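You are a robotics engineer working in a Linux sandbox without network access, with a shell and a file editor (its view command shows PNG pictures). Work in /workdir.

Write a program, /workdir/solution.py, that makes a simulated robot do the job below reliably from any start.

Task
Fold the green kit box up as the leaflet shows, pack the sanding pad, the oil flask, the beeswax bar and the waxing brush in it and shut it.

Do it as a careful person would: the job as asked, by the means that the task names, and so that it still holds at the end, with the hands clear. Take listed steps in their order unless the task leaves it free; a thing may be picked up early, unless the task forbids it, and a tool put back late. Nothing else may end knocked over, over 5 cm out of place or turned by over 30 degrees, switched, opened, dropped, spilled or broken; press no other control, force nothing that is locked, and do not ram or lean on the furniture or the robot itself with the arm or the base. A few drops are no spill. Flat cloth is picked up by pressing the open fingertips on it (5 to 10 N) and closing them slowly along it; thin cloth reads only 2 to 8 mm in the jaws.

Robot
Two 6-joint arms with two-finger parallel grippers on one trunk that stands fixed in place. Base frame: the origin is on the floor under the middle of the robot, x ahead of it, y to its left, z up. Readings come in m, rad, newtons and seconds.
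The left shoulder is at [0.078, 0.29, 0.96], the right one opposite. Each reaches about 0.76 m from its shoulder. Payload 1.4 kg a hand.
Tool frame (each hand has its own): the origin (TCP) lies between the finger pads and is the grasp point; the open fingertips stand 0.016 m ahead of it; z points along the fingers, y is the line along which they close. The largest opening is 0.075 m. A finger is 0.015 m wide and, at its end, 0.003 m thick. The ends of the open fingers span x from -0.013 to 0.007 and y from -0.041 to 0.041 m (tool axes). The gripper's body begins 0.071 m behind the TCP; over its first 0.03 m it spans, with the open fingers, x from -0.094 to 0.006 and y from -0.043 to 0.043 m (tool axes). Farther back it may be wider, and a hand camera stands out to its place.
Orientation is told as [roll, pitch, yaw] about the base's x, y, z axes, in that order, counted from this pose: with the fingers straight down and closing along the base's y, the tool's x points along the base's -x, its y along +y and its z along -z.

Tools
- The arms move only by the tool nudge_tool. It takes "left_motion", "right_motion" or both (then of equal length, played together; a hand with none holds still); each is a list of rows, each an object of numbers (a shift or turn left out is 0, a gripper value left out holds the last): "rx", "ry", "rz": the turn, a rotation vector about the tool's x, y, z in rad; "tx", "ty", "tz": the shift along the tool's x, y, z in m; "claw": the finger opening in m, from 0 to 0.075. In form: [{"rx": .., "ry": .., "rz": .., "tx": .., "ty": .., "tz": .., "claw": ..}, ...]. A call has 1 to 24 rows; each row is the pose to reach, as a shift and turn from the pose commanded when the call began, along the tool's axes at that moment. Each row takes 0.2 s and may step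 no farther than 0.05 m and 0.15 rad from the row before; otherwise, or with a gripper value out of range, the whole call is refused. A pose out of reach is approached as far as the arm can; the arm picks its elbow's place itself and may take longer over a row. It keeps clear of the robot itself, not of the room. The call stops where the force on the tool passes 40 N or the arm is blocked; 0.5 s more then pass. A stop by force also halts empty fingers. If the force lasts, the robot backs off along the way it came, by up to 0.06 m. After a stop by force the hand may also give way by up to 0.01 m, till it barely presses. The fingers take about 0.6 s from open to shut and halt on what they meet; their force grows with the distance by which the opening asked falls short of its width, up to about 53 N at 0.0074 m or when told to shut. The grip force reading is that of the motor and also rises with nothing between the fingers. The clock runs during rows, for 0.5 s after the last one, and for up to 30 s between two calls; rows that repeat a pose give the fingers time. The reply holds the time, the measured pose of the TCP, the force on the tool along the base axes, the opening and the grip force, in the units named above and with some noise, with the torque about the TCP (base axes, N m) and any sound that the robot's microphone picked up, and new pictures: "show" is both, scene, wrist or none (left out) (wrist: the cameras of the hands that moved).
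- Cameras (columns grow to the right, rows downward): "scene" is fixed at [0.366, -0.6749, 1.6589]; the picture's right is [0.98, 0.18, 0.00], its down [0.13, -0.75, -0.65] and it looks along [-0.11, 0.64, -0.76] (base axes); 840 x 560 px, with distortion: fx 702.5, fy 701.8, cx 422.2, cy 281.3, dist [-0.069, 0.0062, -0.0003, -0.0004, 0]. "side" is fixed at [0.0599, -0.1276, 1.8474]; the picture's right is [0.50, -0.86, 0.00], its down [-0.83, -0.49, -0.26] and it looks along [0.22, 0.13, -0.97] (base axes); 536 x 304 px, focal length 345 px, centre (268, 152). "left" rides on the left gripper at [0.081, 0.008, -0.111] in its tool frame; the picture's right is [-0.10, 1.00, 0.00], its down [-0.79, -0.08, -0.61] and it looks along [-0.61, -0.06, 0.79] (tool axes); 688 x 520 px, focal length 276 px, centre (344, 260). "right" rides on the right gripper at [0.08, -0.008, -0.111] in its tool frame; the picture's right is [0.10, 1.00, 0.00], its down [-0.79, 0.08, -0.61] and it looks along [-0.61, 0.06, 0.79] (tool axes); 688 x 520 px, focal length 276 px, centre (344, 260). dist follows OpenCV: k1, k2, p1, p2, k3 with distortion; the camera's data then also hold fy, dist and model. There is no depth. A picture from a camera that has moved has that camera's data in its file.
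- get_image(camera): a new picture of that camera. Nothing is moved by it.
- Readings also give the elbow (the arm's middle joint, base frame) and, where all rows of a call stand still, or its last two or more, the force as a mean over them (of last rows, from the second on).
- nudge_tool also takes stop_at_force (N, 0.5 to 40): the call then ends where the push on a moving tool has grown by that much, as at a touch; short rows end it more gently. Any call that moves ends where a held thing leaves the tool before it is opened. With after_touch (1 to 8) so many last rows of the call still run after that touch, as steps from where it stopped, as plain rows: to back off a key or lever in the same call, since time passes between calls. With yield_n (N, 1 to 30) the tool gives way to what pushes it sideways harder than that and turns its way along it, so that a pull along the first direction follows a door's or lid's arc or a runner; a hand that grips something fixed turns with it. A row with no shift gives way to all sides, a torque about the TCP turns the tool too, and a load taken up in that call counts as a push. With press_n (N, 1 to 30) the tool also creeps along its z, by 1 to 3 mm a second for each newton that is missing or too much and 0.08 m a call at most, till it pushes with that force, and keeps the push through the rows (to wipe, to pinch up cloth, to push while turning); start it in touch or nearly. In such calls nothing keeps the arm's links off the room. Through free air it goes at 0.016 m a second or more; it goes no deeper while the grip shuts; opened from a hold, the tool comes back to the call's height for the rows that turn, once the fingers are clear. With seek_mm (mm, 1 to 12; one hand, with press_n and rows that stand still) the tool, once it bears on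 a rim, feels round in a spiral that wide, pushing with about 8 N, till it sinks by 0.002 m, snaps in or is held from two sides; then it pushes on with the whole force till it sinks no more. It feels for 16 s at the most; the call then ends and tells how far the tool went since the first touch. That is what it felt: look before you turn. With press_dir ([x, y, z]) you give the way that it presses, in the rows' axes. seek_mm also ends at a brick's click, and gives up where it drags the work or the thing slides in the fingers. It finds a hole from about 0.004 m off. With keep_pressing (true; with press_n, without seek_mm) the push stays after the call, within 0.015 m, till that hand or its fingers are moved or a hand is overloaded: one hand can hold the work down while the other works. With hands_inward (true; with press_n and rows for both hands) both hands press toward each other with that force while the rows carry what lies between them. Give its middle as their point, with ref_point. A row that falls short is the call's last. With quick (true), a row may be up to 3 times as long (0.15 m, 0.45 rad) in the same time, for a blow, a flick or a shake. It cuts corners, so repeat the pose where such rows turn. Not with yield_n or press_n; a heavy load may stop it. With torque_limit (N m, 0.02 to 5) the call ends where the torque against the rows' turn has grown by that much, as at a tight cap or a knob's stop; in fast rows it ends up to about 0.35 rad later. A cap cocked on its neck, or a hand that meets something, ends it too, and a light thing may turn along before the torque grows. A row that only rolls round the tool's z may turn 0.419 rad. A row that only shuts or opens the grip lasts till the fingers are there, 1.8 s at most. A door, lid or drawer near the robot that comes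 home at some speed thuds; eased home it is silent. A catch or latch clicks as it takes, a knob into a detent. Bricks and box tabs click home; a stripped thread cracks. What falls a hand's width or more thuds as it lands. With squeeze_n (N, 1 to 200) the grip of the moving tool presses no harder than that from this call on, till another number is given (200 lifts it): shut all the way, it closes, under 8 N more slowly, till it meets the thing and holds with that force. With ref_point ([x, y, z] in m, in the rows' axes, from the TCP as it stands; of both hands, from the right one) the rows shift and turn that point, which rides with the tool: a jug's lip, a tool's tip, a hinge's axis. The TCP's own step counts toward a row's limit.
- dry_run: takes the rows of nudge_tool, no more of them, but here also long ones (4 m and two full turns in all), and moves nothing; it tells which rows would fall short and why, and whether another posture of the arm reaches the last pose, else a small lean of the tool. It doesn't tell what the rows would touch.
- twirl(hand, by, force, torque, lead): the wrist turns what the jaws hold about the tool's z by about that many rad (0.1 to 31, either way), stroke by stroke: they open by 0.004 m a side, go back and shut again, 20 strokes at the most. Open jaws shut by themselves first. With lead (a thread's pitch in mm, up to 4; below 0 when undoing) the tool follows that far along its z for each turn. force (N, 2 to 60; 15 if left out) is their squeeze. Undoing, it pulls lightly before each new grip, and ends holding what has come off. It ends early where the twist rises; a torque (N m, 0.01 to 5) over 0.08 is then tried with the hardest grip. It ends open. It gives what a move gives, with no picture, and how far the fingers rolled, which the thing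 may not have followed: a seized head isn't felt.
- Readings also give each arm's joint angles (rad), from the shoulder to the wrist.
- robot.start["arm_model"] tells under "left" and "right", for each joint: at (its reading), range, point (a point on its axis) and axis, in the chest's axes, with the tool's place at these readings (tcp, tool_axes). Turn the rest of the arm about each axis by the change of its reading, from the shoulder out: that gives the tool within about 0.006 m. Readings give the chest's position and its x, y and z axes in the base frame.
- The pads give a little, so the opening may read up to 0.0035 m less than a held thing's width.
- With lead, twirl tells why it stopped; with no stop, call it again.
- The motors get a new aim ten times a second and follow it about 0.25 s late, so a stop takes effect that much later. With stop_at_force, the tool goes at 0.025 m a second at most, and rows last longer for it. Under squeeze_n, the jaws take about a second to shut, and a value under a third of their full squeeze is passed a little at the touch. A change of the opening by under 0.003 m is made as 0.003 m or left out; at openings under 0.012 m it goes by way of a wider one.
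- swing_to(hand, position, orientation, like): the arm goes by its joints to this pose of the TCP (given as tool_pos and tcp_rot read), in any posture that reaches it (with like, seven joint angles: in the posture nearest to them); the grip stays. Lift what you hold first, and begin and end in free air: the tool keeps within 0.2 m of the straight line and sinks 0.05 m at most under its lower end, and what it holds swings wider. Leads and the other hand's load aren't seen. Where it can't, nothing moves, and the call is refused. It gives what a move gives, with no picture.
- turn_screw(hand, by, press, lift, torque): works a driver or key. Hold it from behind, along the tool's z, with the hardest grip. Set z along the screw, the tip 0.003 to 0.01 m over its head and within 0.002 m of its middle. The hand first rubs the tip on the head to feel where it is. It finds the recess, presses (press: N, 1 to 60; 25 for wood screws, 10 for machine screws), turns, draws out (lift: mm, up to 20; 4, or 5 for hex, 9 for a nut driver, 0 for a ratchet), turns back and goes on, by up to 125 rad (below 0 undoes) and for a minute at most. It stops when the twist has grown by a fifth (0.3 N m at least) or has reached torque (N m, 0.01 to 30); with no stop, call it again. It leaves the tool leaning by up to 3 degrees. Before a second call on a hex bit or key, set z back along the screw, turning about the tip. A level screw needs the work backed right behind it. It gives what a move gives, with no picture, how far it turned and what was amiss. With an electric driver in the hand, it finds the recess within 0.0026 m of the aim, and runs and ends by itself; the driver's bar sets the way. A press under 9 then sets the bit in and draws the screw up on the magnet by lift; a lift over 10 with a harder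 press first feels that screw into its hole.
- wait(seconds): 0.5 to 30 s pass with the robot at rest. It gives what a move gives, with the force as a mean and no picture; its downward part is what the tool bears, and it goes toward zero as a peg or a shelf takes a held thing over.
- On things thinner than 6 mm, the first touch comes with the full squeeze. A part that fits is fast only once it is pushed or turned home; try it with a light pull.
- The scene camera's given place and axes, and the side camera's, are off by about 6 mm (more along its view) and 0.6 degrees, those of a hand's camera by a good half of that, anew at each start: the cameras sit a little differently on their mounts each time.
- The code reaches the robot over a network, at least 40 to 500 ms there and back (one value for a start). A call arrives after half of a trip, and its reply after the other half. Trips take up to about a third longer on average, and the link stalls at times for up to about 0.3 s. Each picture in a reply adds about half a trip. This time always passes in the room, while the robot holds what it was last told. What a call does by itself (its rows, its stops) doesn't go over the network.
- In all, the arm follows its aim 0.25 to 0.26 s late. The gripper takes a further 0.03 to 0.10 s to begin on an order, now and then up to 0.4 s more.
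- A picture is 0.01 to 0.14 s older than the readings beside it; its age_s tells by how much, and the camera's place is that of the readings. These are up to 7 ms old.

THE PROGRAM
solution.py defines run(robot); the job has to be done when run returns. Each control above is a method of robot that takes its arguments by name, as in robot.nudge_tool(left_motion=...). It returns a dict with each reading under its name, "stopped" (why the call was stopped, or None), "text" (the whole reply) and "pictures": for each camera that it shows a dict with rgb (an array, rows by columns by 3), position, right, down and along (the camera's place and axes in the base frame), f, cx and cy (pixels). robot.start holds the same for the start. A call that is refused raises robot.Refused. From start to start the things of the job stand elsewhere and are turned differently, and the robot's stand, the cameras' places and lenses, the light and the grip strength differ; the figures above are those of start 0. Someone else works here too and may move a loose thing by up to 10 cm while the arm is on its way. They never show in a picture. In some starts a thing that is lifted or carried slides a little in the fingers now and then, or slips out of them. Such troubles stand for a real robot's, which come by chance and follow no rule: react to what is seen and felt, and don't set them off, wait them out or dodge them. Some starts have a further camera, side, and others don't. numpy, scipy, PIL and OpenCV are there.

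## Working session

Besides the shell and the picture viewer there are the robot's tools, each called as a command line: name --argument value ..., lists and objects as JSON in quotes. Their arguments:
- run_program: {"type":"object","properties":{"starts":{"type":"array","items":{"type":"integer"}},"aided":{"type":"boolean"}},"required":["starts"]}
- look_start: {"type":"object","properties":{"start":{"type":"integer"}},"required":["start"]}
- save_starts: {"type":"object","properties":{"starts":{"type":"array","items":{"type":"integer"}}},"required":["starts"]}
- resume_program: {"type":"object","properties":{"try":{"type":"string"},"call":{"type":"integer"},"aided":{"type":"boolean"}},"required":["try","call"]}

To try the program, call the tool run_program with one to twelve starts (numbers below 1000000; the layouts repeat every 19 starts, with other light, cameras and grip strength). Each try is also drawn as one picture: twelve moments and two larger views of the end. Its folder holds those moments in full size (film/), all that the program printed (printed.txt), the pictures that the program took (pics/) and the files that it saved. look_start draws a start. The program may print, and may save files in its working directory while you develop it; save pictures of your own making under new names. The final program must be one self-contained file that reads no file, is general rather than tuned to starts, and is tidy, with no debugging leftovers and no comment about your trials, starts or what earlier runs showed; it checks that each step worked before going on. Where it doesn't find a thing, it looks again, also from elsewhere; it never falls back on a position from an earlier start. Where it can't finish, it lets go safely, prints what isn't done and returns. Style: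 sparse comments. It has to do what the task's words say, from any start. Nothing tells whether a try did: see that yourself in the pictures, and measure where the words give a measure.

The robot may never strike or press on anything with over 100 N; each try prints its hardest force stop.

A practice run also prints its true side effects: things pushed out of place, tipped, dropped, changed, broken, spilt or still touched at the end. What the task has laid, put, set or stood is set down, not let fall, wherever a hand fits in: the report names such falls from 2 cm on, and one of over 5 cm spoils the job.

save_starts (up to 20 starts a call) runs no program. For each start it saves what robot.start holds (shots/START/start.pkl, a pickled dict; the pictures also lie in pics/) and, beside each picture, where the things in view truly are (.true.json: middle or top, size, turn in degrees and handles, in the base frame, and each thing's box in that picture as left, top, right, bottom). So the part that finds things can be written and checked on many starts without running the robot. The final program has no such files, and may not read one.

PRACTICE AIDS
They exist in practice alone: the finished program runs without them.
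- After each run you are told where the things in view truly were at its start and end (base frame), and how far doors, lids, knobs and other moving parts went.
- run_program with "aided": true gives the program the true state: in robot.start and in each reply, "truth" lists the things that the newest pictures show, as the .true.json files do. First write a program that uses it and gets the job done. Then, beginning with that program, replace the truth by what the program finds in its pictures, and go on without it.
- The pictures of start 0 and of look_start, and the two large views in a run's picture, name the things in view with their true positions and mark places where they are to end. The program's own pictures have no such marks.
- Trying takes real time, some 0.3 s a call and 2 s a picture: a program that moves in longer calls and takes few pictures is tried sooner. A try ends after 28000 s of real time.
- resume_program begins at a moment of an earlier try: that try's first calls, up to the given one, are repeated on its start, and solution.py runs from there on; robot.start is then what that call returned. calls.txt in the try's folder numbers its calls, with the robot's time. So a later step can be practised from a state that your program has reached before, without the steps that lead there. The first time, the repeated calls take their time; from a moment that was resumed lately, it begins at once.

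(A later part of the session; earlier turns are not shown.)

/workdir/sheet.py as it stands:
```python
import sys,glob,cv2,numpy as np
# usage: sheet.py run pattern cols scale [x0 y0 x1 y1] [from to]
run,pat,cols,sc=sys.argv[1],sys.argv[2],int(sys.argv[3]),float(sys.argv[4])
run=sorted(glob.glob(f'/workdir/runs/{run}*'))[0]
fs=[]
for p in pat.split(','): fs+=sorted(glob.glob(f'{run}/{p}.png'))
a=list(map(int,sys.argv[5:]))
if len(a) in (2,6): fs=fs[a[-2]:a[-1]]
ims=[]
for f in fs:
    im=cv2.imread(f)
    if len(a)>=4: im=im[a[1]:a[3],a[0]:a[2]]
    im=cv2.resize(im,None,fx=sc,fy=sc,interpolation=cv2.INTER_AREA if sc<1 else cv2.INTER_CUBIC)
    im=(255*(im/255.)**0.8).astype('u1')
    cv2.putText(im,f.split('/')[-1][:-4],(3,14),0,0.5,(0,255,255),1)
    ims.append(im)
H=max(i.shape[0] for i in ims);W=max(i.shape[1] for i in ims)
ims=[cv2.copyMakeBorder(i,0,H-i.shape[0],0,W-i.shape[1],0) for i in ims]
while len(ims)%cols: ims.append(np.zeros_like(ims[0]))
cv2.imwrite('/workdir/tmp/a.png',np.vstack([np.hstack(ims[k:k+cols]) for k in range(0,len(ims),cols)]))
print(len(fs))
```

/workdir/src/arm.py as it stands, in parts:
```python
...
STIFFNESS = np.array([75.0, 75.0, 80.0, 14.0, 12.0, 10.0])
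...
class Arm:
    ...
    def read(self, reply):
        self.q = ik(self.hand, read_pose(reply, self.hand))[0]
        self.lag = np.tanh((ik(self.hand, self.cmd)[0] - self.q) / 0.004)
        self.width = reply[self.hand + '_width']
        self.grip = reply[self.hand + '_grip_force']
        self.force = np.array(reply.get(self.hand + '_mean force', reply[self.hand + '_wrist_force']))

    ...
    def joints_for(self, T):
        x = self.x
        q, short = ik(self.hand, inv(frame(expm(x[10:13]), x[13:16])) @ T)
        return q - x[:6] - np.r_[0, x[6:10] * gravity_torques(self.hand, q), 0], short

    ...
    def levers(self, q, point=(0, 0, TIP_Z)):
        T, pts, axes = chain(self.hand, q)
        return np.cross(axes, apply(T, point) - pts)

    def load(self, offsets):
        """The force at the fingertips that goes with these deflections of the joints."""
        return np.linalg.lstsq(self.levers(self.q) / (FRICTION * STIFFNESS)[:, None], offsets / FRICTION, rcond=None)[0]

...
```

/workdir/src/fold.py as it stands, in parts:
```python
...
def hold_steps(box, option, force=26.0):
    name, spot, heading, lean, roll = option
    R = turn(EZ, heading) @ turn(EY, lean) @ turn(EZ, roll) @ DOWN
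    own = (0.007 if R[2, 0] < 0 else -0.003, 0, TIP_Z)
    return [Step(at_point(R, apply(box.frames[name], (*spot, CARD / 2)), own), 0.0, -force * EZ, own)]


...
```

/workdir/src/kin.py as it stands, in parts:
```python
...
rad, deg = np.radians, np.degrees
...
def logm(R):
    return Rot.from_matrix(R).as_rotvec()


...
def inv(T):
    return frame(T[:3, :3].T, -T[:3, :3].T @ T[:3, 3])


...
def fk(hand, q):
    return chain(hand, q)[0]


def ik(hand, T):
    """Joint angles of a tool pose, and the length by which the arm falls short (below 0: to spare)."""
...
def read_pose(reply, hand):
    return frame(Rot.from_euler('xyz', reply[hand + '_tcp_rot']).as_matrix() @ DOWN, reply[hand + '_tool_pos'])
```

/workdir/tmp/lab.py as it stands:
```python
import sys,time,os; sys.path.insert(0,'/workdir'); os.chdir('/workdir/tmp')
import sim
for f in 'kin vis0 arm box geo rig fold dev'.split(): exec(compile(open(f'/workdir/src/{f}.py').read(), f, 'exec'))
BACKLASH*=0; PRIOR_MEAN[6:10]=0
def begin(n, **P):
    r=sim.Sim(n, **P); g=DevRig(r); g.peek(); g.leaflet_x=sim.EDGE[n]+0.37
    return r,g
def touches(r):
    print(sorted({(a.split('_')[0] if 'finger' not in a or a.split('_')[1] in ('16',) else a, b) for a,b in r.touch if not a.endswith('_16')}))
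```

run_program --starts '[15]' --aided true

```text
start 15: the program crashed; ended at 21 s after 9 calls; force stops 0; side effects: care box is still touched; picture: runs/018_start15/film.png
truly, at the start (base frame, m): green kit box middle [0.437, 0.067, 0.741], turned 166.0 degrees; sanding pad middle [0.413, -0.312, 0.749], turned 79.0 degrees; green kit box inside top [0.437, 0.066, 0.743], turned 166.0 degrees; oil flask middle [0.683, -0.333, 0.749], turned 162.0 degrees; beeswax bar middle [0.541, -0.334, 0.749], turned 72.0 degrees; waxing brush middle [0.314, -0.339, 0.749], turned -85.0 degrees; green kit box right back ear middle [0.298, -0.001, 0.741], turned to 0.0 degrees (shut 90.0, open 0.0); green kit box right lid wing middle [0.285, -0.1, 0.741], turned to 0.0 degrees (shut 90.0, open 0.0); green kit box right side middle [0.322, 0.096, 0.741], turned to 0.0 degrees (shut 90.0, open 0.0); green kit box lid flap middle [0.368, -0.211, 0.741], turned to 0.0 degrees (shut 90.0, open 0.0); green kit box back wall middle [0.413, -0.031, 0.741], turned to -0.0 degrees (shut 90.0, open 0.0); green kit box lid middle [0.39, -0.123, 0.741], turned to -0.0 degrees (shut 90.0, open 0.0); green kit box right front ear middle [0.347, 0.193, 0.741], turned to -0.0 degrees (shut 90.0, open 0.0); green kit box left lid wing middle [0.493, -0.152, 0.741], turned to 0.0 degrees (shut 90.0, open 0.0); green kit box left back ear middle [0.527, -0.058, 0.741], turned to 0.0 degrees (shut 90.0, open 0.0); green kit box front wall middle [0.461, 0.165, 0.741], turned to -0.0 degrees (shut 90.0, open 0.0)
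truly, at the end (base frame, m): green kit box middle [0.437, 0.068, 0.741], turned 166.0 degrees; sanding pad middle [0.413, -0.312, 0.749], turned 79.0 degrees; green kit box inside top [0.437, 0.066, 0.743], turned 166.0 degrees; oil flask middle [0.683, -0.333, 0.749], turned 162.0 degrees; beeswax bar middle [0.541, -0.334, 0.749], turned 72.0 degrees; waxing brush middle [0.314, -0.339, 0.749], turned -85.0 degrees; green kit box right side middle [0.322, 0.096, 0.742], turned to 0.1 degrees (shut 90.0, open 0.0); green kit box back wall middle [0.413, -0.03, 0.741], turned to 0.0 degrees (shut 90.0, open 0.0); green kit box right front ear middle [0.347, 0.193, 0.742], turned to -0.0 degrees (shut 90.0, open 0.0); green kit box right back ear middle [0.298, -0.001, 0.742], turned to 0.1 degrees (shut 90.0, open 0.0); green kit box left side middle [0.552, 0.039, 0.742], turned to 0.1 degrees (shut 90.0, open 0.0); green kit box left back ear middle [0.528, -0.058, 0.742], turned to 0.1 degrees (shut 90.0, open 0.0); green kit box front wall middle [0.461, 0.165, 0.742], turned to 0.0 degrees (shut 90.0, open 0.0); green kit box lid middle [0.39, -0.123, 0.742], turned to -0.0 degrees (shut 90.0, open 0.0); green kit box wall top middle [0.469, 0.194, 0.742], turned to -0.0 degrees (shut 90.0, open 0.0); green kit box right lid wing middle [0.285, -0.1, 0.742], turned to -0.0 degrees (shut 90.0, open 0.0)
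truly, parts that move: green kit box right back ear turns from 90 (shut) to 0 (open) degrees: 0 at the start, 0 to 0.1 on the way, 0.1 at the end; green kit box right lid wing turns from 90 (shut) to 0 (open) degrees: 0 at the start, 0 to 0 on the way, -0 at the end; green kit box right side turns from 90 (shut) to 0 (open) degrees: 0 at the start, 0 to 0.1 on the way, 0.1 at the end; green kit box lid flap turns from 90 (shut) to 0 (open) degrees: 0 at the start, 0 to 0 on the way, 0 at the end; green kit box back wall turns from 90 (shut) to 0 (open) degrees: -0 at the start, -0 to -0 on the way, 0 at the end; green kit box lid turns from 90 (shut) to 0 (open) degrees: -0 at the start, -0 to -0 on the way, -0 at the end; green kit box right front ear turns from 90 (shut) to 0 (open) degrees: -0 at the start, -0 to -0 on the way, -0 at the end; green kit box left lid wing turns from 90 (shut) to 0 (open) degrees: 0 at the start, 0 to 0 on the way, 0 at the end
  STOP call 4 right rows 9 q [ 30.3  48.7 113.4 -23.3 -23.5  68.5] last [ 31.   58.6 117.3  -5.  -11.4  63.6]
stopped: stopped in row 9 (right hand): the arm was blocked; the commanded pose is now the measured one
   holder right tip err [-4.6  0.6  0.8] load [0. 0. 0.] F [-1.1 -2.2  4.2]
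l lift the right side ((0, -15, 0, 0, 43), ('base', (0, -0.03), -118, 46, 90)) cost 1.2 reach 0.0 {}
   l  err [-1.6 -1.  -1.1] load [ 0.5  0.4 -0.2] w 70/-1 g 0  | 0.437 0.067 166
   l  err [ 0.4 -0.7 -1.5] load [0.3 0.8 0.7] w 70/-1 g 0  | 0.437 0.067 166
   l  err [-5.7  4.6 -1.6] load [ -0.5  -0.3 -18.6] w 70/70 g 0  | 0.437 0.067 166
Traceback (most recent call last):
  File "solution.py", line 956, in run
    try: play(g)
         ~~~~^^^
  File "solution.py", line 969, in play
    print(peel(g,['right side'],[0,0.03,-0.03,0.055,-0.055],BASE), g.status()); g.held_state(); g.snap('right','scene')
          ~~~~^^^^^^^^^^^^^^^^^^^^^^^^^^^^^^^^^^^^^^^^^^^^^^^^^^^
  File "solution.py", line 739, in peel
    rig.trace(hand, start); rig.snap(hand)
                            ~~~~~~~~^^^^^^
  File "solution.py", line 951, in snap
    r = self.robot.get_image(camera=c); p = r['pictures'][c]; self.note(r)
                                                              ~~~~~~~~~^^^
  File "solution.py", line 922, in note
    Rig.note(self, r); self.calls += 1
    ~~~~~~~~^^^^^^^^^
  File "solution.py", line 467, in note
    arm.read(reply)
    ~~~~~~~~^^^^^^^
  File "solution.py", line 206, in read
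    self.q = ik(self.hand, read_pose(reply, self.hand))[0]
                           ~~~~~~~~~^^^^^^^^^^^^^^^^^^
  File "solution.py", line 98, in read_pose
    return frame(Rot.from_euler('xyz', reply[hand + '_tcp_rot']).as_matrix() @ DOWN, reply[hand + '_tool_pos'])
                                       ~~~~~^^^^^^^^^^^^^^^^^^^
KeyError: 'left_tcp_rot'
```

```bash
cd /workdir; python3 sheet.py 018 'pics/*' 2 1
```

```text
5
```

View /workdir/tmp/a.png

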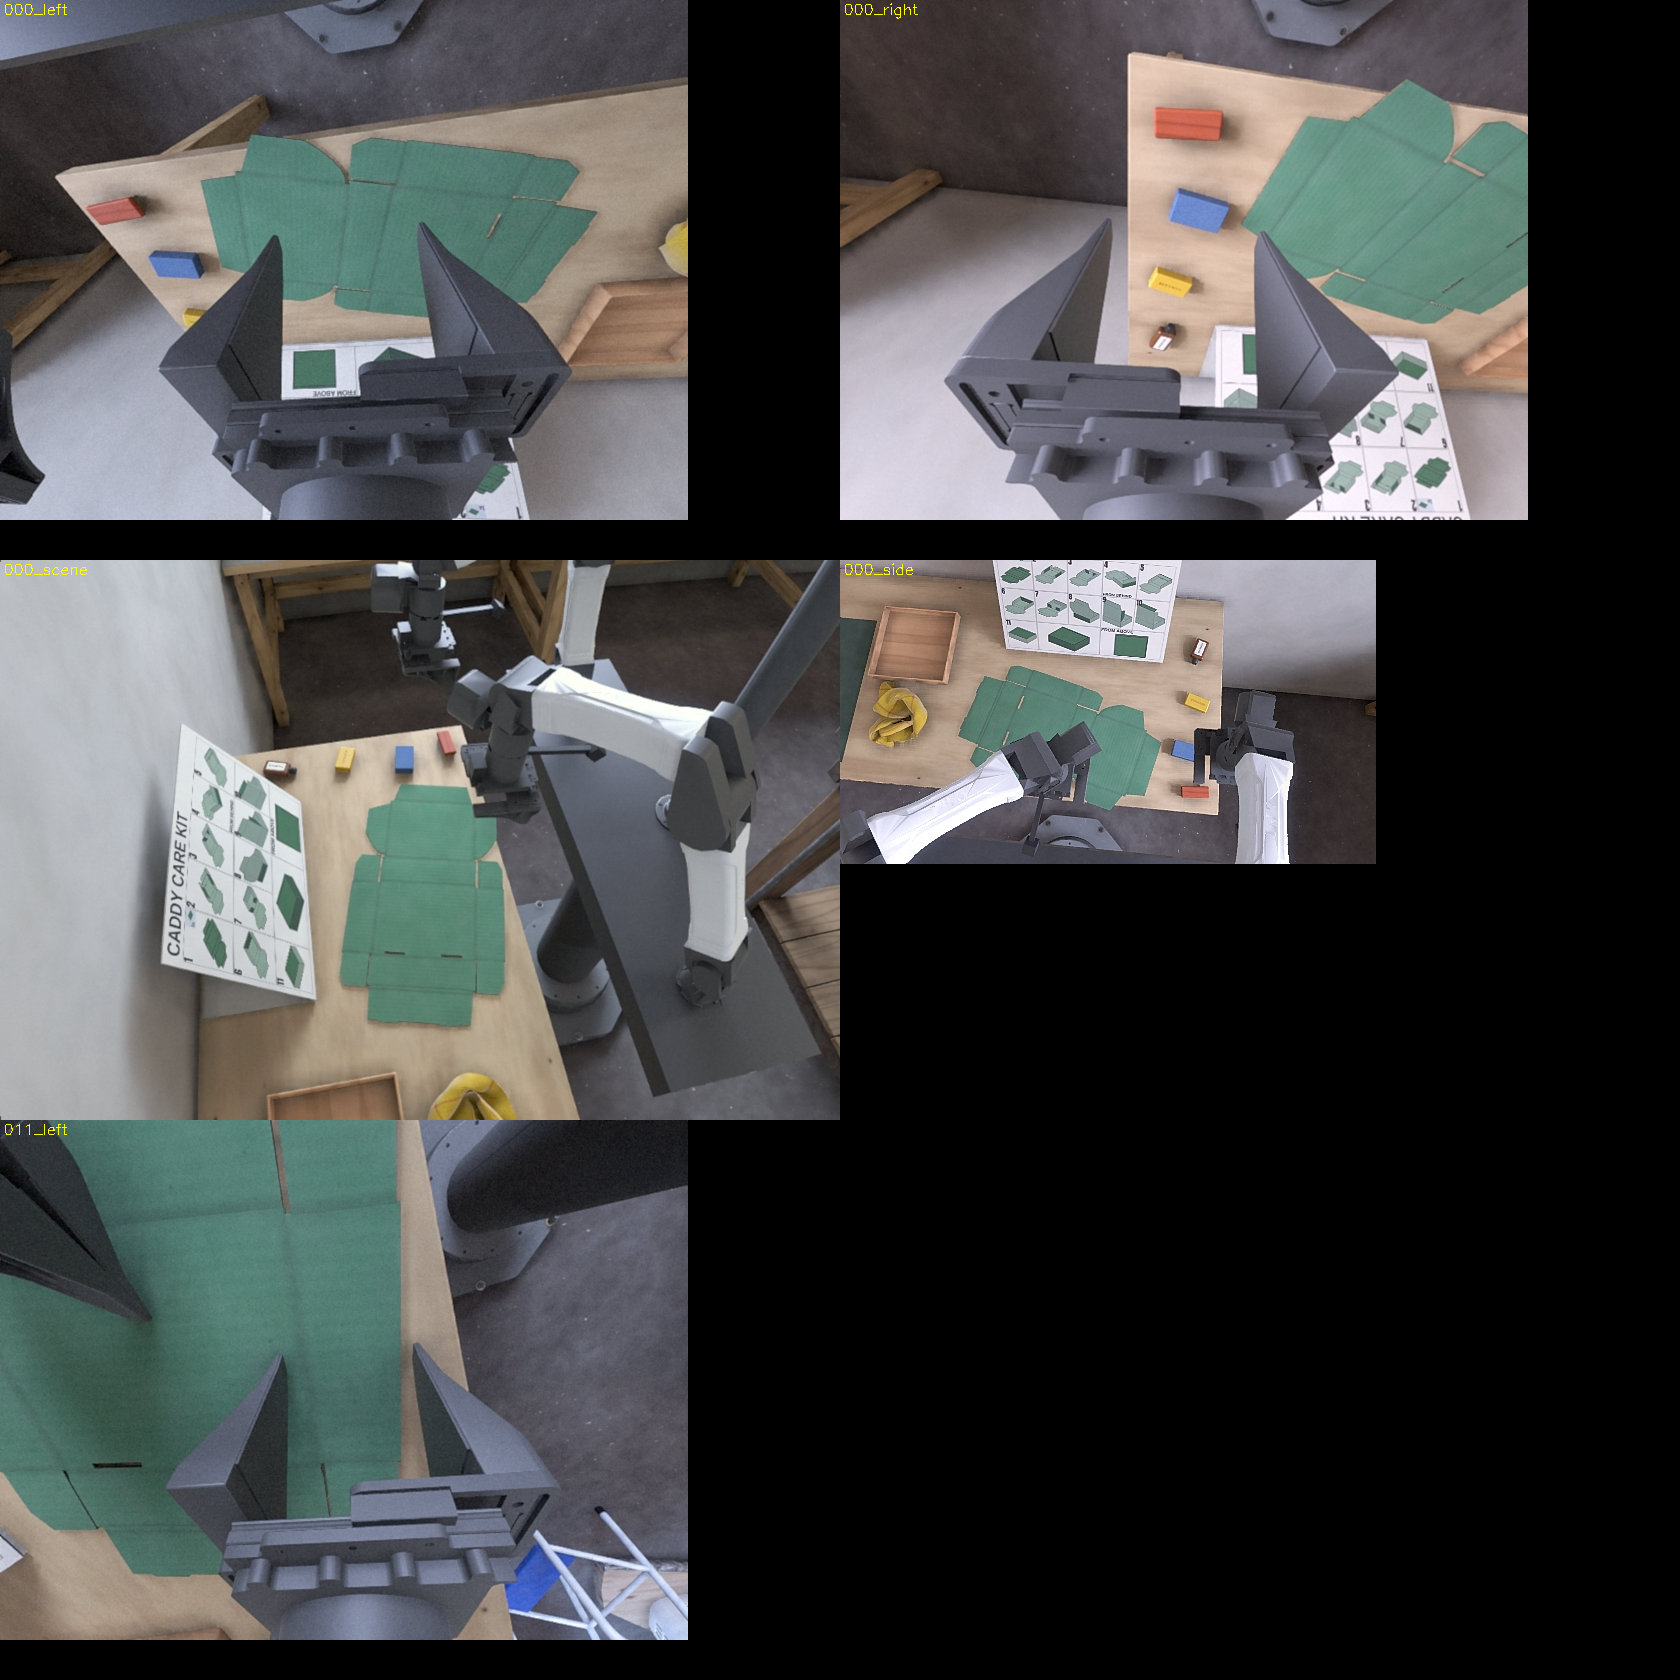

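```bash
cd /workdir; cat > tmp/rec.py <<'E'
import sys,glob
exec(open('/workdir/tmp/lab.py').read())
R,A=pickle.load(open(glob.glob(f'/workdir/runs/{sys.argv[1]}*/record.pkl')[0],'rb'))
lo,hi=(int(x) for x in sys.argv[2:4]) if len(sys.argv)>2 else (0,9999)
for e in R:
    if not lo<=e['call']<=hi: continue
    r=e['reply']
    for h,rows in e['rows'].items():
        T=read_pose(r,h); C=rows[-1][0]; dq=ik(h,C)[0]-ik(h,T)[0]
        print(e['call'],r['time'],h[0],len(rows),'dp',(C-T)[:3,3]*1000,'da %.1f'%deg(np.linalg.norm(logm(T[:3,:3].T@C[:3,:3]))),'dq',deg(dq),'F',np.array(r[h+'_wrist_force']),'w %.1f g %.0f'%(r[h+'_width']*1000,r[h+'_grip_force']),(r['stopped'] or '')[:60])
E
python3 tmp/rec.py 018; grep -n "hold\|24" old/e7.py old/e8.py | cut -c1-250 | head
```

```text
1 3.1 l 12 dp [-2.1  1.   0.8] da 0.6 dq [ 0.1 -1.   0.9 -0.5 -0.1  0.3] F [2.7 0.1 0. ] w 75.0 g 0 
2 4.5 r 3 dp [ 5.6 -3.2 -0.1] da 0.8 dq [-0.1  0.7 -1.  -0.3  0.4 -0.2] F [-5.   1.7 -0.6] w 75.0 g 0 
3 9.0 r 17 dp [-2.4  1.9 -3.5] da 0.4 dq [ 0.3  0.6  0.1 -0.7 -0.2  0.1] F [-0.5 -2.3  1.6] w 0.0 g 43 
4 12.0 r 9 dp [-105.6  -94.5 -123. ] da 33.3 dq [ 0.7  9.9  3.9 18.3 12.1 -4.8] F [-1.1 -2.2  4.2] w 0.0 g 42 stopped in row 9 (right hand): the arm was blocked; the comm
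5 17.0 l 21 dp [-5.7  0.  -3.7] da 0.5 dq [-0.4  0.2  0.9 -0.7  0.  -0.2] F [ 0.8 -0.1  2.3] w 70.0 g 0 
6 18.0 l 1 dp [-4.2 -0.  -3.6] da 0.3 dq [-0.3  0.2  0.9 -1.1 -0.1 -0.1] F [0.6 1.1 1.7] w 70.0 g 0 
7 18.9 l 1 dp [-0.8  0.9  2.3] da 1.6 dq [-0.3 -1.2  1.1 -1.  -0.8  0.5] F [ 2.4 -0.9 -2.2] w 70.0 g 0 
8 20.6 l 4 dp [-42.4  38.2 -40.5] da 12.5 dq [-0.3  5.2  3.4  1.3 -7.5  0.1] F [ 0.4  2.7 25.8] w 69.7 g 0 
old/e7.py:18:    for top, hold in ((90, 0), (90, 10), (130, 0), (178, 0), (178, 10)):
old/e7.py:23:            if not hold: print(f' t {t:.0f} ns {g.ang["ns"]:.0f} err', (L.pose - P(t))[:3, 3] @ B[:3, :3] * 1000, 'F', F @ B[:3, :3])
old/e7.py:25:        if hold: g.update(g.robot.wait(seconds=hold)); g.calls += 1; print('  held', g.angles())
old/e7.py:27:        g.send({'left': [(P(t), max(0, t - back - 10) / (top - back - 10) * np.linalg.norm(F) * B[:3, :3] @ [np.sin(rad(t)), 0, np.cos(rad(t))]) for t in np.linspace(top, back, 8)] + [P(back, 0.004)]}, hold=1); print('  set', g.angles())
old/e8.py:22:        g.send({'left': [shift(P(t), e * max(0, 1 - i / 6)) for i, t in enumerate(ts)] + [P(rest - 10, 0.004)]}, hold=1); print('  set', g.angles())
```

```bash
cd /workdir; grep -n "EZ" old/e6.py old/e7.py | cut -c1-260 | head; cat > tmp/t.py <<'E'
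exec(open('/workdir/tmp/lab.py').read())
r,g=begin(15)
for h,hd in (('right',-118),('left',153)):
  for lean in (15,28,38,46):
    for roll in (0,90,180,225,270):
        s,=hold_steps(g.box,('base',(0,-0.03),hd,lean,roll),20); a=g.arms[h]; q,_=a.joints_for(s.T); dq=a.levers(q,s.point)@s.push/STIFFNESS
        print(h,lean,roll,'dp %.0f da %.0f'%(np.linalg.norm((fk(h,q+dq)-fk(h,q))[:3,3])*1000,deg(np.linalg.norm(logm((inv(fk(h,q+dq))@fk(h,q))[:3,:3])))),deg(dq),end=' | ')
    print()
E
python3 tmp/t.py | cut -c1-330
```

```text
old/e6.py:11:    Rp = rot(EX, -15) @ rot(EY, -20) @ tool(-EZ, x=EY)
old/e6.py:18:    g.send({'right': [(H, -f * EZ) for f in (0, 6, 12, 18, 24)]}); g.rep('hold', 'right')
old/e7.py:10:    Rp = rot(EX, -15) @ rot(EY, -15) @ tool(-EZ, x=EY)
right 15 0 dp 125 da 20 [0.  7.3 4.2 8.  3.2 0. ] | right 15 90 dp 104 da 15 [ 0.   7.3  3.8  3.4  5.4 -1.2] | right 15 180 dp 93 da 12 [ 0.   7.3  3.6  1.3 -0.1  0. ] | right 15 225 dp 102 da 15 [ 0.   7.3  3.8  3.3 -2.9  1.1] | right 15 270 dp 117 da 18 [ 0.   7.3  4.1  6.4 -3.4  1.5] | 
right 28 0 dp 143 da 24 [ 0.   7.3  4.2 11.6  4.5 -0. ] | right 28 90 dp 122 da 19 [ 0.   7.3  4.   7.1  6.6 -2.2] | right 28 180 dp 113 da 17 [0.  7.3 4.  5.8 1.3 0. ] | right 28 225 dp 124 da 20 [ 0.   7.3  4.2  7.8 -1.5  1.9] | right 28 270 dp 140 da 23 [ 0.   7.3  4.3 10.7 -2.   2.7] | 
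right 38 0 dp 152 da 26 [ 0.   7.3  4.1 14.   5.2  0. ] | right 38 90 dp 132 da 22 [ 0.   7.2  4.   9.7  7.3 -2.9] | right 38 180 dp 129 da 21 [0.  7.3 4.2 9.  2.2 0. ] | right 38 225 dp 142 da 23 [ 0.   7.3  4.4 11.1 -0.5  2.5] | right 38 270 dp 155 da 26 [ 0.   7.3  4.4 13.7 -1.1  3.6] | 
right 46 0 dp 156 da 27 [ 0.   7.3  3.9 15.6  5.3  0. ] | right 46 90 dp 138 da 23 [ 0.   7.2  3.9 11.4  7.4 -3.4] | right 46 180 dp 141 da 23 [ 0.   7.3  4.3 11.3  2.7 -0. ] | right 46 225 dp 153 da 26 [ 0.   7.3  4.4 13.4  0.1  3. ] | right 46 270 dp 165 da 29 [ 0.   7.3  4.3 15.8 -0.4  4.2] | 
left 15 0 dp 115 da 19 [0.  6.6 3.9 8.5 1.4 0. ] | left 15 90 dp 96 da 15 [ 0.   6.6  3.6  4.4  4.8 -1.2] | left 15 180 dp 81 da 11 [ 0.   6.6  3.4  1.4 -0.  -0. ] | left 15 225 dp 88 da 13 [ 0.   6.6  3.5  2.8 -3.2  1.1] | left 15 270 dp 102 da 17 [ 0.   6.6  3.7  5.6 -4.5  1.5] | 
left 28 0 dp 135 da 23 [ 0.   6.6  3.9 12.6  2.   0. ] | left 28 90 dp 116 da 20 [ 0.   6.6  3.8  8.5  5.4 -2.2] | left 28 180 dp 102 da 17 [ 0.   6.6  3.8  6.1  0.5 -0. ] | left 28 225 dp 110 da 18 [ 0.   6.6  3.8  7.5 -2.7  1.9] | left 28 270 dp 124 da 21 [ 0.   6.6  3.9 10.  -4.   2.7] | 
left 38 0 dp 144 da 26 [ 0.   6.6  3.7 15.3  2.3  0. ] | left 38 90 dp 128 da 22 [ 0.   6.5  3.8 11.4  5.6 -2.9] | left 38 180 dp 120 da 20 [ 0.   6.6  4.   9.5  0.9 -0. ] | left 38 225 dp 128 da 22 [ 0.   6.6  4.  10.8 -2.2  2.5] | left 38 270 dp 139 da 24 [ 0.   6.6  3.9 13.1 -3.5  3.6] | 
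left 46 0 dp 149 da 27 [ 0.   6.6  3.5 17.1  2.4  0. ] | left 46 90 dp 134 da 24 [ 0.   6.5  3.6 13.4  5.5 -3.4] | left 46 180 dp 132 da 23 [ 0.   6.6  4.  12.   1.2 -0. ] | left 46 225 dp 139 da 24 [ 0.   6.6  4.  13.3 -1.8  3. ] | left 46 270 dp 147 da 26 [ 0.   6.6  3.7 15.3 -3.   4.2] | 
```

```bash
cd /workdir; for r in 009 010 011 012 013; do echo == $r; grep -A3 "^J lean" runs/${r}_start15/printed.txt | cut -c1-170 | head -24; done; cat old/e6.py | cut -c1-220
```

```text
== 009
== 010
== 011
J lean 0 sq 6 down 12 [-153.4    4.6   -0.6] [-78.6   4.6   1.7] F [-0.5  1.4 14.1] grip 0.3  | 0.437 0.067 166
 squeeze [-146.1    3.3   -0.3] [-82.8   3.2   1.6] F [-0.7  1.3 14.3] grip 6.9  | 0.435 0.068 166
 th 9 [-145.6    3.4    7. ] [-82.8   3.4   1.8] F [-5.7  0.5 12.8] grip 6.0 ns=8 | 0.435 0.068 166
 th 19 [-130.2    4.    13. ] [-82.3   3.7   2.2] F [-4.4 -0.4 12.7] grip 0.1  | 0.432 0.068 166
--
J lean 0 sq 10 down 16 [-154.5    2.5   -0.4] [-79.5   2.2   1.7] F [-0.6  1.8 19.4] grip 0.1  | 0.431 0.069 166
 squeeze [-146.4    5.1   -0.3] [-80.1   3.7   1.7] F [-1.3  1.  19.3] grip 8.9  | 0.428 0.07 167
 th 9 [-145.7    5.2    7. ] [-79.8   3.9   1.8] F [-3.  -0.2 15.6] grip 7.5 ns=9 | 0.428 0.07 167
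 th 19 [-142.8    5.6   15.9] [-81.6   4.4   2.1] F [-4.5 -0.2 16.1] grip 6.6 ns=19 | 0.428 0.069 167
--
J lean 0 sq 14 down 20 [-155.     3.    -0.7] [-80.2   2.9   1.2] F [-0.2  0.8 22.9] grip 0.4 ns=3 | 0.428 0.07 167
 squeeze [-147.1    3.4   -0.7] [-81.5   3.1   1.3] F [-0.4  0.7 23.3] grip 9.6 ns=3 | 0.425 0.07 167
 th 9 [-146.     3.6    6.4] [-81.1   3.4   1.6] F [-4.3 -0.7 19.3] grip 15.7 ns=10 | 0.425 0.07 167
 th 19 [-143.6    3.2   15.6] [-80.6   2.9   1.8] F [-3.6  0.6 19.5] grip 12.6 ns=19 | 0.425 0.07 167
--
J lean 20 sq 6 down 12 [-153.6   -2.     1.7] [-79.2  -2.    3.7] F [-1.6  0.4 15.4] grip 0.0 ns=4 | 0.425 0.07 167
 squeeze [-144.9   -2.9    1.9] [-80.1  -2.8   3.9] F [-1.6  0.4 16.3] grip 9.5 ns=3 | 0.422 0.071 167
 th 9 [-144.5   -2.8    9.4] [-80.1  -2.7   4. ] F [-4.5  0.3 12.4] grip 8.0 ns=12 | 0.422 0.071 167
 th 19 [-141.9   -3.2   18.7] [-79.6  -3.3   4.4] F [-5.1 -0.6 12.5] grip 4.2 ns=21 | 0.422 0.071 167
--
J lean 20 sq 10 down 16 [-154.8   -2.7    1.8] [-80.   -2.7   4. ] F [ 2.   0.4 19. ] grip 0.0 ns=4 | 0.422 0.071 167
 squeeze [-145.2   -3.     1.8] [-81.2  -3.    3.8] F [ 0.9  0.8 20.2] grip 7.8 ns=4 | 0.418 0.072 167
 th 9 [-143.9   -3.8    9.4] [-80.4  -3.7   3.9] F [-1.4  0.9 15.6] grip 5.6 ns=13 | 0.418 0.072 167
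 th 19 [-141.    -3.5   17.9] [-81.9  -3.6   3.9] F [-5.6 -0.4 16.5] grip 6.6 ns=23 | 0.418 0.072 167
== 012
J lean 25 sq 12 down 16 [-154.3   -3.1    2. ] [-79.5  -3.2   4.1] F [ 0.8 -0.1 19.6] grip 0.1 ns=6 | 0.415 0.073 167
 squeeze [-144.9   -2.8    2. ] [-80.4  -2.7   4. ] F [-0.2  0.6 19.7] grip 8.8 ns=6 | 0.411 0.074 167
 th 20 [-141.    -2.8   19.1] [-83.7  -2.9   4.7] F [-4.1  0.8 15.1] grip 7.4 ns=24 | 0.412 0.073 167
 th 40 [-120.4   -2.3   20.9] [-92.6  -2.7   5. ] F [ 0.7 -0.5 10.2] grip 0.0 ns=8 | 0.414 0.073 167
== 013

def felt(a):
    T, pts, axes = chain(a.hand, a.q)
    J = np.cross(axes, apply(T, (0, 0, TIP_Z)) - pts)
    return np.linalg.lstsq(J / FRICTION[:, None] / STIFFNESS[:, None], (a.spring - a.q) / FRICTION, rcond=None)[0]

def play(g):
    L, Rr = g.arms['left'], g.arms['right']
    B = g.B
    def clear(): return round(1000 * gap(*[arm_spheres(h, a.pose, a.width) for h, a in g.arms.items()]))
    Rp = rot(EX, -15) @ rot(EY, -20) @ tool(-EZ, x=EY)
    g.go('left', up(L.goal, 0.07))
    g.go('left', B @ at_point(Rp, [-0.16, 0.01, 0.07]))
    g.send({'right': [Rr.goal, up(Rr.goal, 0.02)]})
    R = tool([-0.05, np.sin(rad(36)), -np.cos(rad(36))], x=[0, -1, 0])
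    g.go('right', B @ at_point(R, [0.06, -0.02, 0.012], (0.005, 0, TIP_Z)))
    H = B @ at_point(R, [0.06, -0.02, 0.003], (0.005, 0, TIP_Z))
    g.send({'right': [(H, -f * EZ) for f in (0, 6, 12, 18, 24)]}); g.rep('hold', 'right')
    B = g.B
    def P(t, back=0.0):
        d, n = np.array([-np.cos(rad(t)), 0, np.sin(rad(t))]), np.array([-np.sin(rad(t)), 0, -np.cos(rad(t))])
        f = np.array([-np.cos(rad(78)), 0, np.sin(rad(78))])
        p = np.array([-0.0915, 0.01, 0.0015]) + 0.053 * d + 0.0015 * n - 0.012 * (f if t < 78 else d) - [0.0015 + back, 0, 0]
        return B @ at_point(Rp, p, (0.005, 0, TIP_Z)), -B[:3, :3] @ n
    g.mark('held')
    g.go('left', P(g.ang['ns'], 0.012)[0])
    for top, hold in ((90, 0), (90, 10), (120, 0), (150, 0), (150, 10), (175, 0), (175, 10)):
        t0 = g.ang['ns']
        g.send({'left': [P(t0, 0.004)[0]] + [(P(t)[0], 0.125 * (t - max(t0, 0.56 * (t - 12))) * P(t)[1]) for t in np.linspace(t0, top, int((top - t0) / 8) + 2)]}, hold=1)
        print(f'top {top}', g.tip('left'), 'felt', felt(L) @ B[:3, :3], g.angles(), 'gap', clear())
        if hold: g.update(g.robot.wait(seconds=hold)); g.calls += 1; print('  held', g.angles())
        if top == 150 and not hold: g.snap('scene')
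        back = top * 0.56 - 14
        g.send({'left': [(P(t)[0], 0.1 * max(0, t - back - 10) * P(t)[1]) for t in np.linspace(top, back, 8)] + [P(back, 0.004)[0]]}, hold=1); print('  set', g.angles())
    g.update(g.robot.wait(seconds=20)); g.calls += 1; print('later', g.angles())
    g.snap('scene', 'left', 'right')
    g.mark('near')
```

```bash
cd /workdir; cat runs/013_start15/printed.txt | cut -c1-170 | head -40; grep -A9 "^J lean" runs/012_start15/printed.txt | cut -c1-170 | tail -42; tail -25 runs/013_start15/solution.py | cut -c1-200
```

```text
hold [ 59.1 -25.8  -2.7]  F [-1.7 -1.4 26.2] grip 44.1 ns=42 | 0.437 0.073 158
MARK held 106 260.7
top 90 [-59.9   1.2  70.5] felt [ 3.6 -0.3 -4.6] ns=43 | 0.437 0.073 158 gap 90
  set ns=27 | 0.437 0.073 158
top 90 [-55.3   1.8  73.1] felt [ 2.8 -0.6 -4.3] ns=32 | 0.437 0.074 158 gap 86
  held ns=32 | 0.437 0.074 158
  set ns=26 | 0.437 0.074 158
top 120 [-41.6   1.3  59.2] felt [ 2.3 -0.2 -3.7] ns=32 | 0.437 0.074 158 gap 73
  set ns=32 | 0.437 0.074 158
top 150 [-53.7   4.8  24.4] felt [ 2.2 -0.2 -4.8] ns=32 | 0.437 0.074 158 gap 66
  set ns=32 | 0.438 0.074 158
top 150 [-54.    4.9  23.6] felt [ 1.6 -0.1 -3.6] ns=32 | 0.438 0.074 158 gap 66
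  held ns=32 | 0.438 0.074 158
  set ns=32 | 0.438 0.074 158
top 175 [-68.2   6.6   3.7] felt [  2.6  -0.4 -12.3] ns=32 | 0.438 0.074 158 gap 71
  set ns=32 | 0.438 0.074 158
top 175 [-67.6   6.6   4. ] felt [  2.9  -0.3 -12.6] ns=32 | 0.438 0.074 158 gap 70
  held ns=32 | 0.438 0.074 158
  set ns=32 | 0.438 0.074 158
later ns=32 | 0.438 0.074 158
MARK near 129 342.1
J lean 25 sq 12 down 16 [-154.3   -3.1    2. ] [-79.5  -3.2   4.1] F [ 0.8 -0.1 19.6] grip 0.1 ns=6 | 0.415 0.073 167
 squeeze [-144.9   -2.8    2. ] [-80.4  -2.7   4. ] F [-0.2  0.6 19.7] grip 8.8 ns=6 | 0.411 0.074 167
 th 20 [-141.    -2.8   19.1] [-83.7  -2.9   4.7] F [-4.1  0.8 15.1] grip 7.4 ns=24 | 0.412 0.073 167
 th 40 [-120.4   -2.3   20.9] [-92.6  -2.7   5. ] F [ 0.7 -0.5 10.2] grip 0.0 ns=8 | 0.414 0.073 167
 up ns=8 | 0.415 0.073 166
hold [  6.4 -83.6   3.2]  F [-1.5 -2.3 18.4] grip 43.5 ns=8 | 0.415 0.073 166
MARK held 72 158.2
top 60 [-140.9   26.9   28.1] felt [4.2 0.4 1. ] ns=28 fbe=5 nbe=3 bw=5 | 0.418 0.073 165 tilt 5
  more 6.4 [-131.6   27.2   38.4] felt [ 7.1 -1.1  0.3] ns=44 fbe=3 bw=4 | 0.423 0.073 164 tilt 4
  set ns=18 | 0.423 0.074 164
    g.send({'right': [Rr.goal, up(Rr.goal, 0.02)]})
    R = tool([-0.05, np.sin(rad(36)), -np.cos(rad(36))], x=[0, -1, 0])
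    g.go('right', B @ at_point(R, [0.06, -0.02, 0.012], (0.005, 0, TIP_Z)))
    H = B @ at_point(R, [0.06, -0.02, 0.003], (0.005, 0, TIP_Z))
    g.send({'right': [(H, -f * EZ) for f in (0, 6, 12, 18, 24)]}); g.rep('hold', 'right')
    B = g.B
    def P(t, back=0.0):
        d, n = np.array([-np.cos(rad(t)), 0, np.sin(rad(t))]), np.array([-np.sin(rad(t)), 0, -np.cos(rad(t))])
        f = np.array([-np.cos(rad(78)), 0, np.sin(rad(78))])
        p = np.array([-0.0915, 0.01, 0.0015]) + 0.053 * d + 0.0015 * n - 0.012 * (f if t < 78 else d) - [0.0015 + back, 0, 0]
        return B @ at_point(Rp, p, (0.005, 0, TIP_Z)), -B[:3, :3] @ n
    g.mark('held')
    g.go('left', P(g.ang['ns'], 0.012)[0])
    for top, hold in ((90, 0), (90, 10), (120, 0), (150, 0), (150, 10), (175, 0), (175, 10)):
        t0 = g.ang['ns']
        g.send({'left': [P(t0, 0.004)[0]] + [(P(t)[0], 0.125 * (t - max(t0, 0.56 * (t - 12))) * P(t)[1]) for t in np.linspace(t0, top, int((top - t0) / 8) + 2)]}, hold=1)
        print(f'top {top}', g.tip('left'), 'felt', felt(L) @ B[:3, :3], g.angles(), 'gap', clear())
        if hold: g.update(g.robot.wait(seconds=hold)); g.calls += 1; print('  held', g.angles())
        if top == 150 and not hold: g.snap('scene')
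        back = top * 0.56 - 14
        g.send({'left': [(P(t)[0], 0.1 * max(0, t - back - 10) * P(t)[1]) for t in np.linspace(top, back, 8)] + [P(back, 0.004)[0]]}, hold=1); print('  set', g.angles())
    g.update(g.robot.wait(seconds=20)); g.calls += 1; print('later', g.angles())
    g.snap('scene', 'left', 'right')
    g.mark('near')
STATE = 'eJyNVnk4lWkU5y6V1GiVakbrIyIpa+u5ornzWCokpQzXXXwm9+IuobFOGdtXkc81qnnSqvIMd6KJMl6e0ROFRNG+uNmzJU2LMtddtAxy/vjee5bv957znvP+7hdJSaGMV5OLfhihj1P82BwhIf+FMXgsQmnA1YMJXJsn4gaEGHsy/flsY67IT+jL4PMZIQQ
```

```bash
cd /workdir; grep -B1 -A8 "^J lean" runs/012_start15/printed.txt | cut -c1-170 | head -5;  grep  "J lean\|squeeze\| th \| up" runs/011_start15/printed.txt | cut -c1-150 | tail -32; tail -22 runs/012_start15/solution.py | cut -c1-200;  grep -c . runs/010_start15/printed.txt; cut -c1-170 runs/010_start15/printed.txt | head -30
```

```text
J lean 25 sq 12 down 16 [-154.3   -3.1    2. ] [-79.5  -3.2   4.1] F [ 0.8 -0.1 19.6] grip 0.1 ns=6 | 0.415 0.073 167
 squeeze [-144.9   -2.8    2. ] [-80.4  -2.7   4. ] F [-0.2  0.6 19.7] grip 8.8 ns=6 | 0.411 0.074 167
 th 20 [-141.    -2.8   19.1] [-83.7  -2.9   4.7] F [-4.1  0.8 15.1] grip 7.4 ns=24 | 0.412 0.073 167
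 th 40 [-120.4   -2.3   20.9] [-92.6  -2.7   5. ] F [ 0.7 -0.5 10.2] grip 0.0 ns=8 | 0.414 0.073 167
 up ns=8 | 0.415 0.073 166
J lean 0 sq 6 down 12 [-153.4    4.6   -0.6] [-78.6   4.6   1.7] F [-0.5  1.4 14.1] grip 0.3  | 0.437 0.067 166
 squeeze [-146.1    3.3   -0.3] [-82.8   3.2   1.6] F [-0.7  1.3 14.3] grip 6.9  | 0.435 0.068 166
 th 9 [-145.6    3.4    7. ] [-82.8   3.4   1.8] F [-5.7  0.5 12.8] grip 6.0 ns=8 | 0.435 0.068 166
 th 19 [-130.2    4.    13. ] [-82.3   3.7   2.2] F [-4.4 -0.4 12.7] grip 0.1  | 0.432 0.068 166
 up  | 0.431 0.069 166
J lean 0 sq 10 down 16 [-154.5    2.5   -0.4] [-79.5   2.2   1.7] F [-0.6  1.8 19.4] grip 0.1  | 0.431 0.069 166
 squeeze [-146.4    5.1   -0.3] [-80.1   3.7   1.7] F [-1.3  1.  19.3] grip 8.9  | 0.428 0.07 167
 th 9 [-145.7    5.2    7. ] [-79.8   3.9   1.8] F [-3.  -0.2 15.6] grip 7.5 ns=9 | 0.428 0.07 167
 th 19 [-142.8    5.6   15.9] [-81.6   4.4   2.1] F [-4.5 -0.2 16.1] grip 6.6 ns=19 | 0.428 0.069 167
 up ns=3 | 0.428 0.07 167
J lean 0 sq 14 down 20 [-155.     3.    -0.7] [-80.2   2.9   1.2] F [-0.2  0.8 22.9] grip 0.4 ns=3 | 0.428 0.07 167
 squeeze [-147.1    3.4   -0.7] [-81.5   3.1   1.3] F [-0.4  0.7 23.3] grip 9.6 ns=3 | 0.425 0.07 167
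 th 9 [-146.     3.6    6.4] [-81.1   3.4   1.6] F [-4.3 -0.7 19.3] grip 15.7 ns=10 | 0.425 0.07 167
 th 19 [-143.6    3.2   15.6] [-80.6   2.9   1.8] F [-3.6  0.6 19.5] grip 12.6 ns=19 | 0.425 0.07 167
 up ns=4 | 0.425 0.07 167
J lean 20 sq 6 down 12 [-153.6   -2.     1.7] [-79.2  -2.    3.7] F [-1.6  0.4 15.4] grip 0.0 ns=4 | 0.425 0.07 167
 squeeze [-144.9   -2.9    1.9] [-80.1  -2.8   3.9] F [-1.6  0.4 16.3] grip 9.5 ns=3 | 0.422 0.071 167
 th 9 [-144.5   -2.8    9.4] [-80.1  -2.7   4. ] F [-4.5  0.3 12.4] grip 8.0 ns=12 | 0.422 0.071 167
 th 19 [-141.9   -3.2   18.7] [-79.6  -3.3   4.4] F [-5.1 -0.6 12.5] grip 4.2 ns=21 | 0.422 0.071 167
 up ns=4 | 0.422 0.071 167
J lean 20 sq 10 down 16 [-154.8   -2.7    1.8] [-80.   -2.7   4. ] F [ 2.   0.4 19. ] grip 0.0 ns=4 | 0.422 0.071 167
 squeeze [-145.2   -3.     1.8] [-81.2  -3.    3.8] F [ 0.9  0.8 20.2] grip 7.8 ns=4 | 0.418 0.072 167
 th 9 [-143.9   -3.8    9.4] [-80.4  -3.7   3.9] F [-1.4  0.9 15.6] grip 5.6 ns=13 | 0.418 0.072 167
 th 19 [-141.    -3.5   17.9] [-81.9  -3.6   3.9] F [-5.6 -0.4 16.5] grip 6.6 ns=23 | 0.418 0.072 167
 up ns=5 | 0.418 0.072 167
J lean 20 sq 14 down 20 [-154.8   -2.9    0.6] [-80.1  -3.1   2.3] F [-0.5  2.7 26. ] grip 0.0 ns=5 | 0.418 0.072 167
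 squeeze [-148.3   -2.9    0.7] [-82.2  -2.9   2.2] F [-1.1  1.7 25.2] grip 14.3 ns=5 | 0.415 0.073 167
 th 9 [-145.5   -3.6    8.5] [-80.   -3.5   3.4] F [-5.2 -0.5 21.1] grip 12.0 ns=13 | 0.415 0.073 167
 th 19 [-142.    -4.2   17.3] [-79.5  -4.2   3.7] F [-4.2 -0.1 20.4] grip 11.2 ns=23 | 0.415 0.073 167
 up ns=6 | 0.415 0.073 167
        p = np.array([-0.0915, 0.03, 0.0015]) + 0.053 * d + 0.0015 * n - 0.012 * (f if t < 83 else d) - [0.0015 + back, 0, 0]
        p[2] = max(p[2], 0.002)
        return B @ at_point(Rp, p, (0.002, 0, TIP_Z)), -B[:3, :3] @ n
    g.mark('held')
    for top, hold in ((60, 0), (90, 0), (90, 10), (120, 0), (150, 0), (150, 10), (165, 0)):
        t0 = g.ang['ns']
        if t0 < 5: break
        if top == 60: g.go('left', P(t0, 0.008)[0])
        g.send({'left': [P(t0, 0.004)[0]] + [(P(t)[0], 1.5 * P(t)[1]) for t in np.linspace(t0, top, int((top - t0) / 8) + 2)]}, hold=1)
        f = 1.5
        print(f'top {top}', g.tip('left'), 'felt', felt(L) @ B[:3, :3], g.angles())
        if top - g.ang['ns'] > 5:
            f += (top - g.ang['ns']) * 0.15
            g.send({'left': [(P(top)[0], min(f, 8) * P(top)[1])]}, hold=1); print(f'  more {f:.1f}', g.tip('left'), 'felt', felt(L) @ B[:3, :3], g.angles())
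        if hold: g.robot.wait(seconds=hold); g.calls += 1
        if top == 150 and not hold: g.snap('scene')
        back = max(top * 0.55 - 18, 8)
        g.send({'left': [P(t)[0] for t in np.linspace(top, back, 6)] + [P(back, 0.004)[0]]}, hold=1); print('  set', g.angles())
    g.update(g.robot.wait(seconds=20)); g.calls += 1; print('later', g.angles())
    g.snap('scene', 'left', 'right')
    g.mark('near')
STATE = 'eJyNVmtQU0cYJSRRebTaghS1pSB0BFEURIK1+qFRcYiEAXkMKI88uSkkQAhNYIRGBXldi+gVKjpaQAtKB6kgGkG3iu83D0HUQTEqIBoUpGqV0pAQwFYo34+799s9e+7Z3e/sXDllZ6aBniZsEwlbnBLJ40sIzRvGEnEJjISTZARuJooTRsc7hHKixDwHYVy
19
dragged [12.5 25.6  5.3] [-60.9  12.    3. ] F [ 5.5 -2.9  1. ] grip 0.1  | 0.41 0.097 169
dragged [ 7.1 28.2  5.2] [-66.4  14.8   2.9] F [ 6.3 -3.4  1.2] grip 0.0  | 0.403 0.104 170
dragged [ 6.4 28.5  5.3] [-67.2  15.    3. ] F [ 1.2 -1.5  2.5] grip 0.0  | 0.403 0.104 170
left it [36.   1.3 42.2] [-38.8   1.3  42.2] F [ 6.2 -1.  -2.9] grip 0.0  | 0.405 0.103 170
Traceback (most recent call last):
  File "solution.py", line 357, in run
    try: play(g)
         ~~~~^^^
  File "solution.py", line 417, in play
    g.mark('dragged')
    ~~~~~~^^^^^^^^^^^
  File "solution.py", line 276, in mark
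    open(f'ck_{name}_{self.calls}.txt', 'w').write(base64.b64encode(zlib.compress(pickle.dumps((self.arms, self.ang, self.calls, self.B)))).decode())
                                                                                  ~~~~~~~~~~~~^^^^^^^^^^^^^^^^^^^^^^^^^^^^^^^^^^^^^^^^^^^
_pickle.PicklingError: Can't pickle <class '<run_path>.Arm'>: import of module '<run_path>' failed
```

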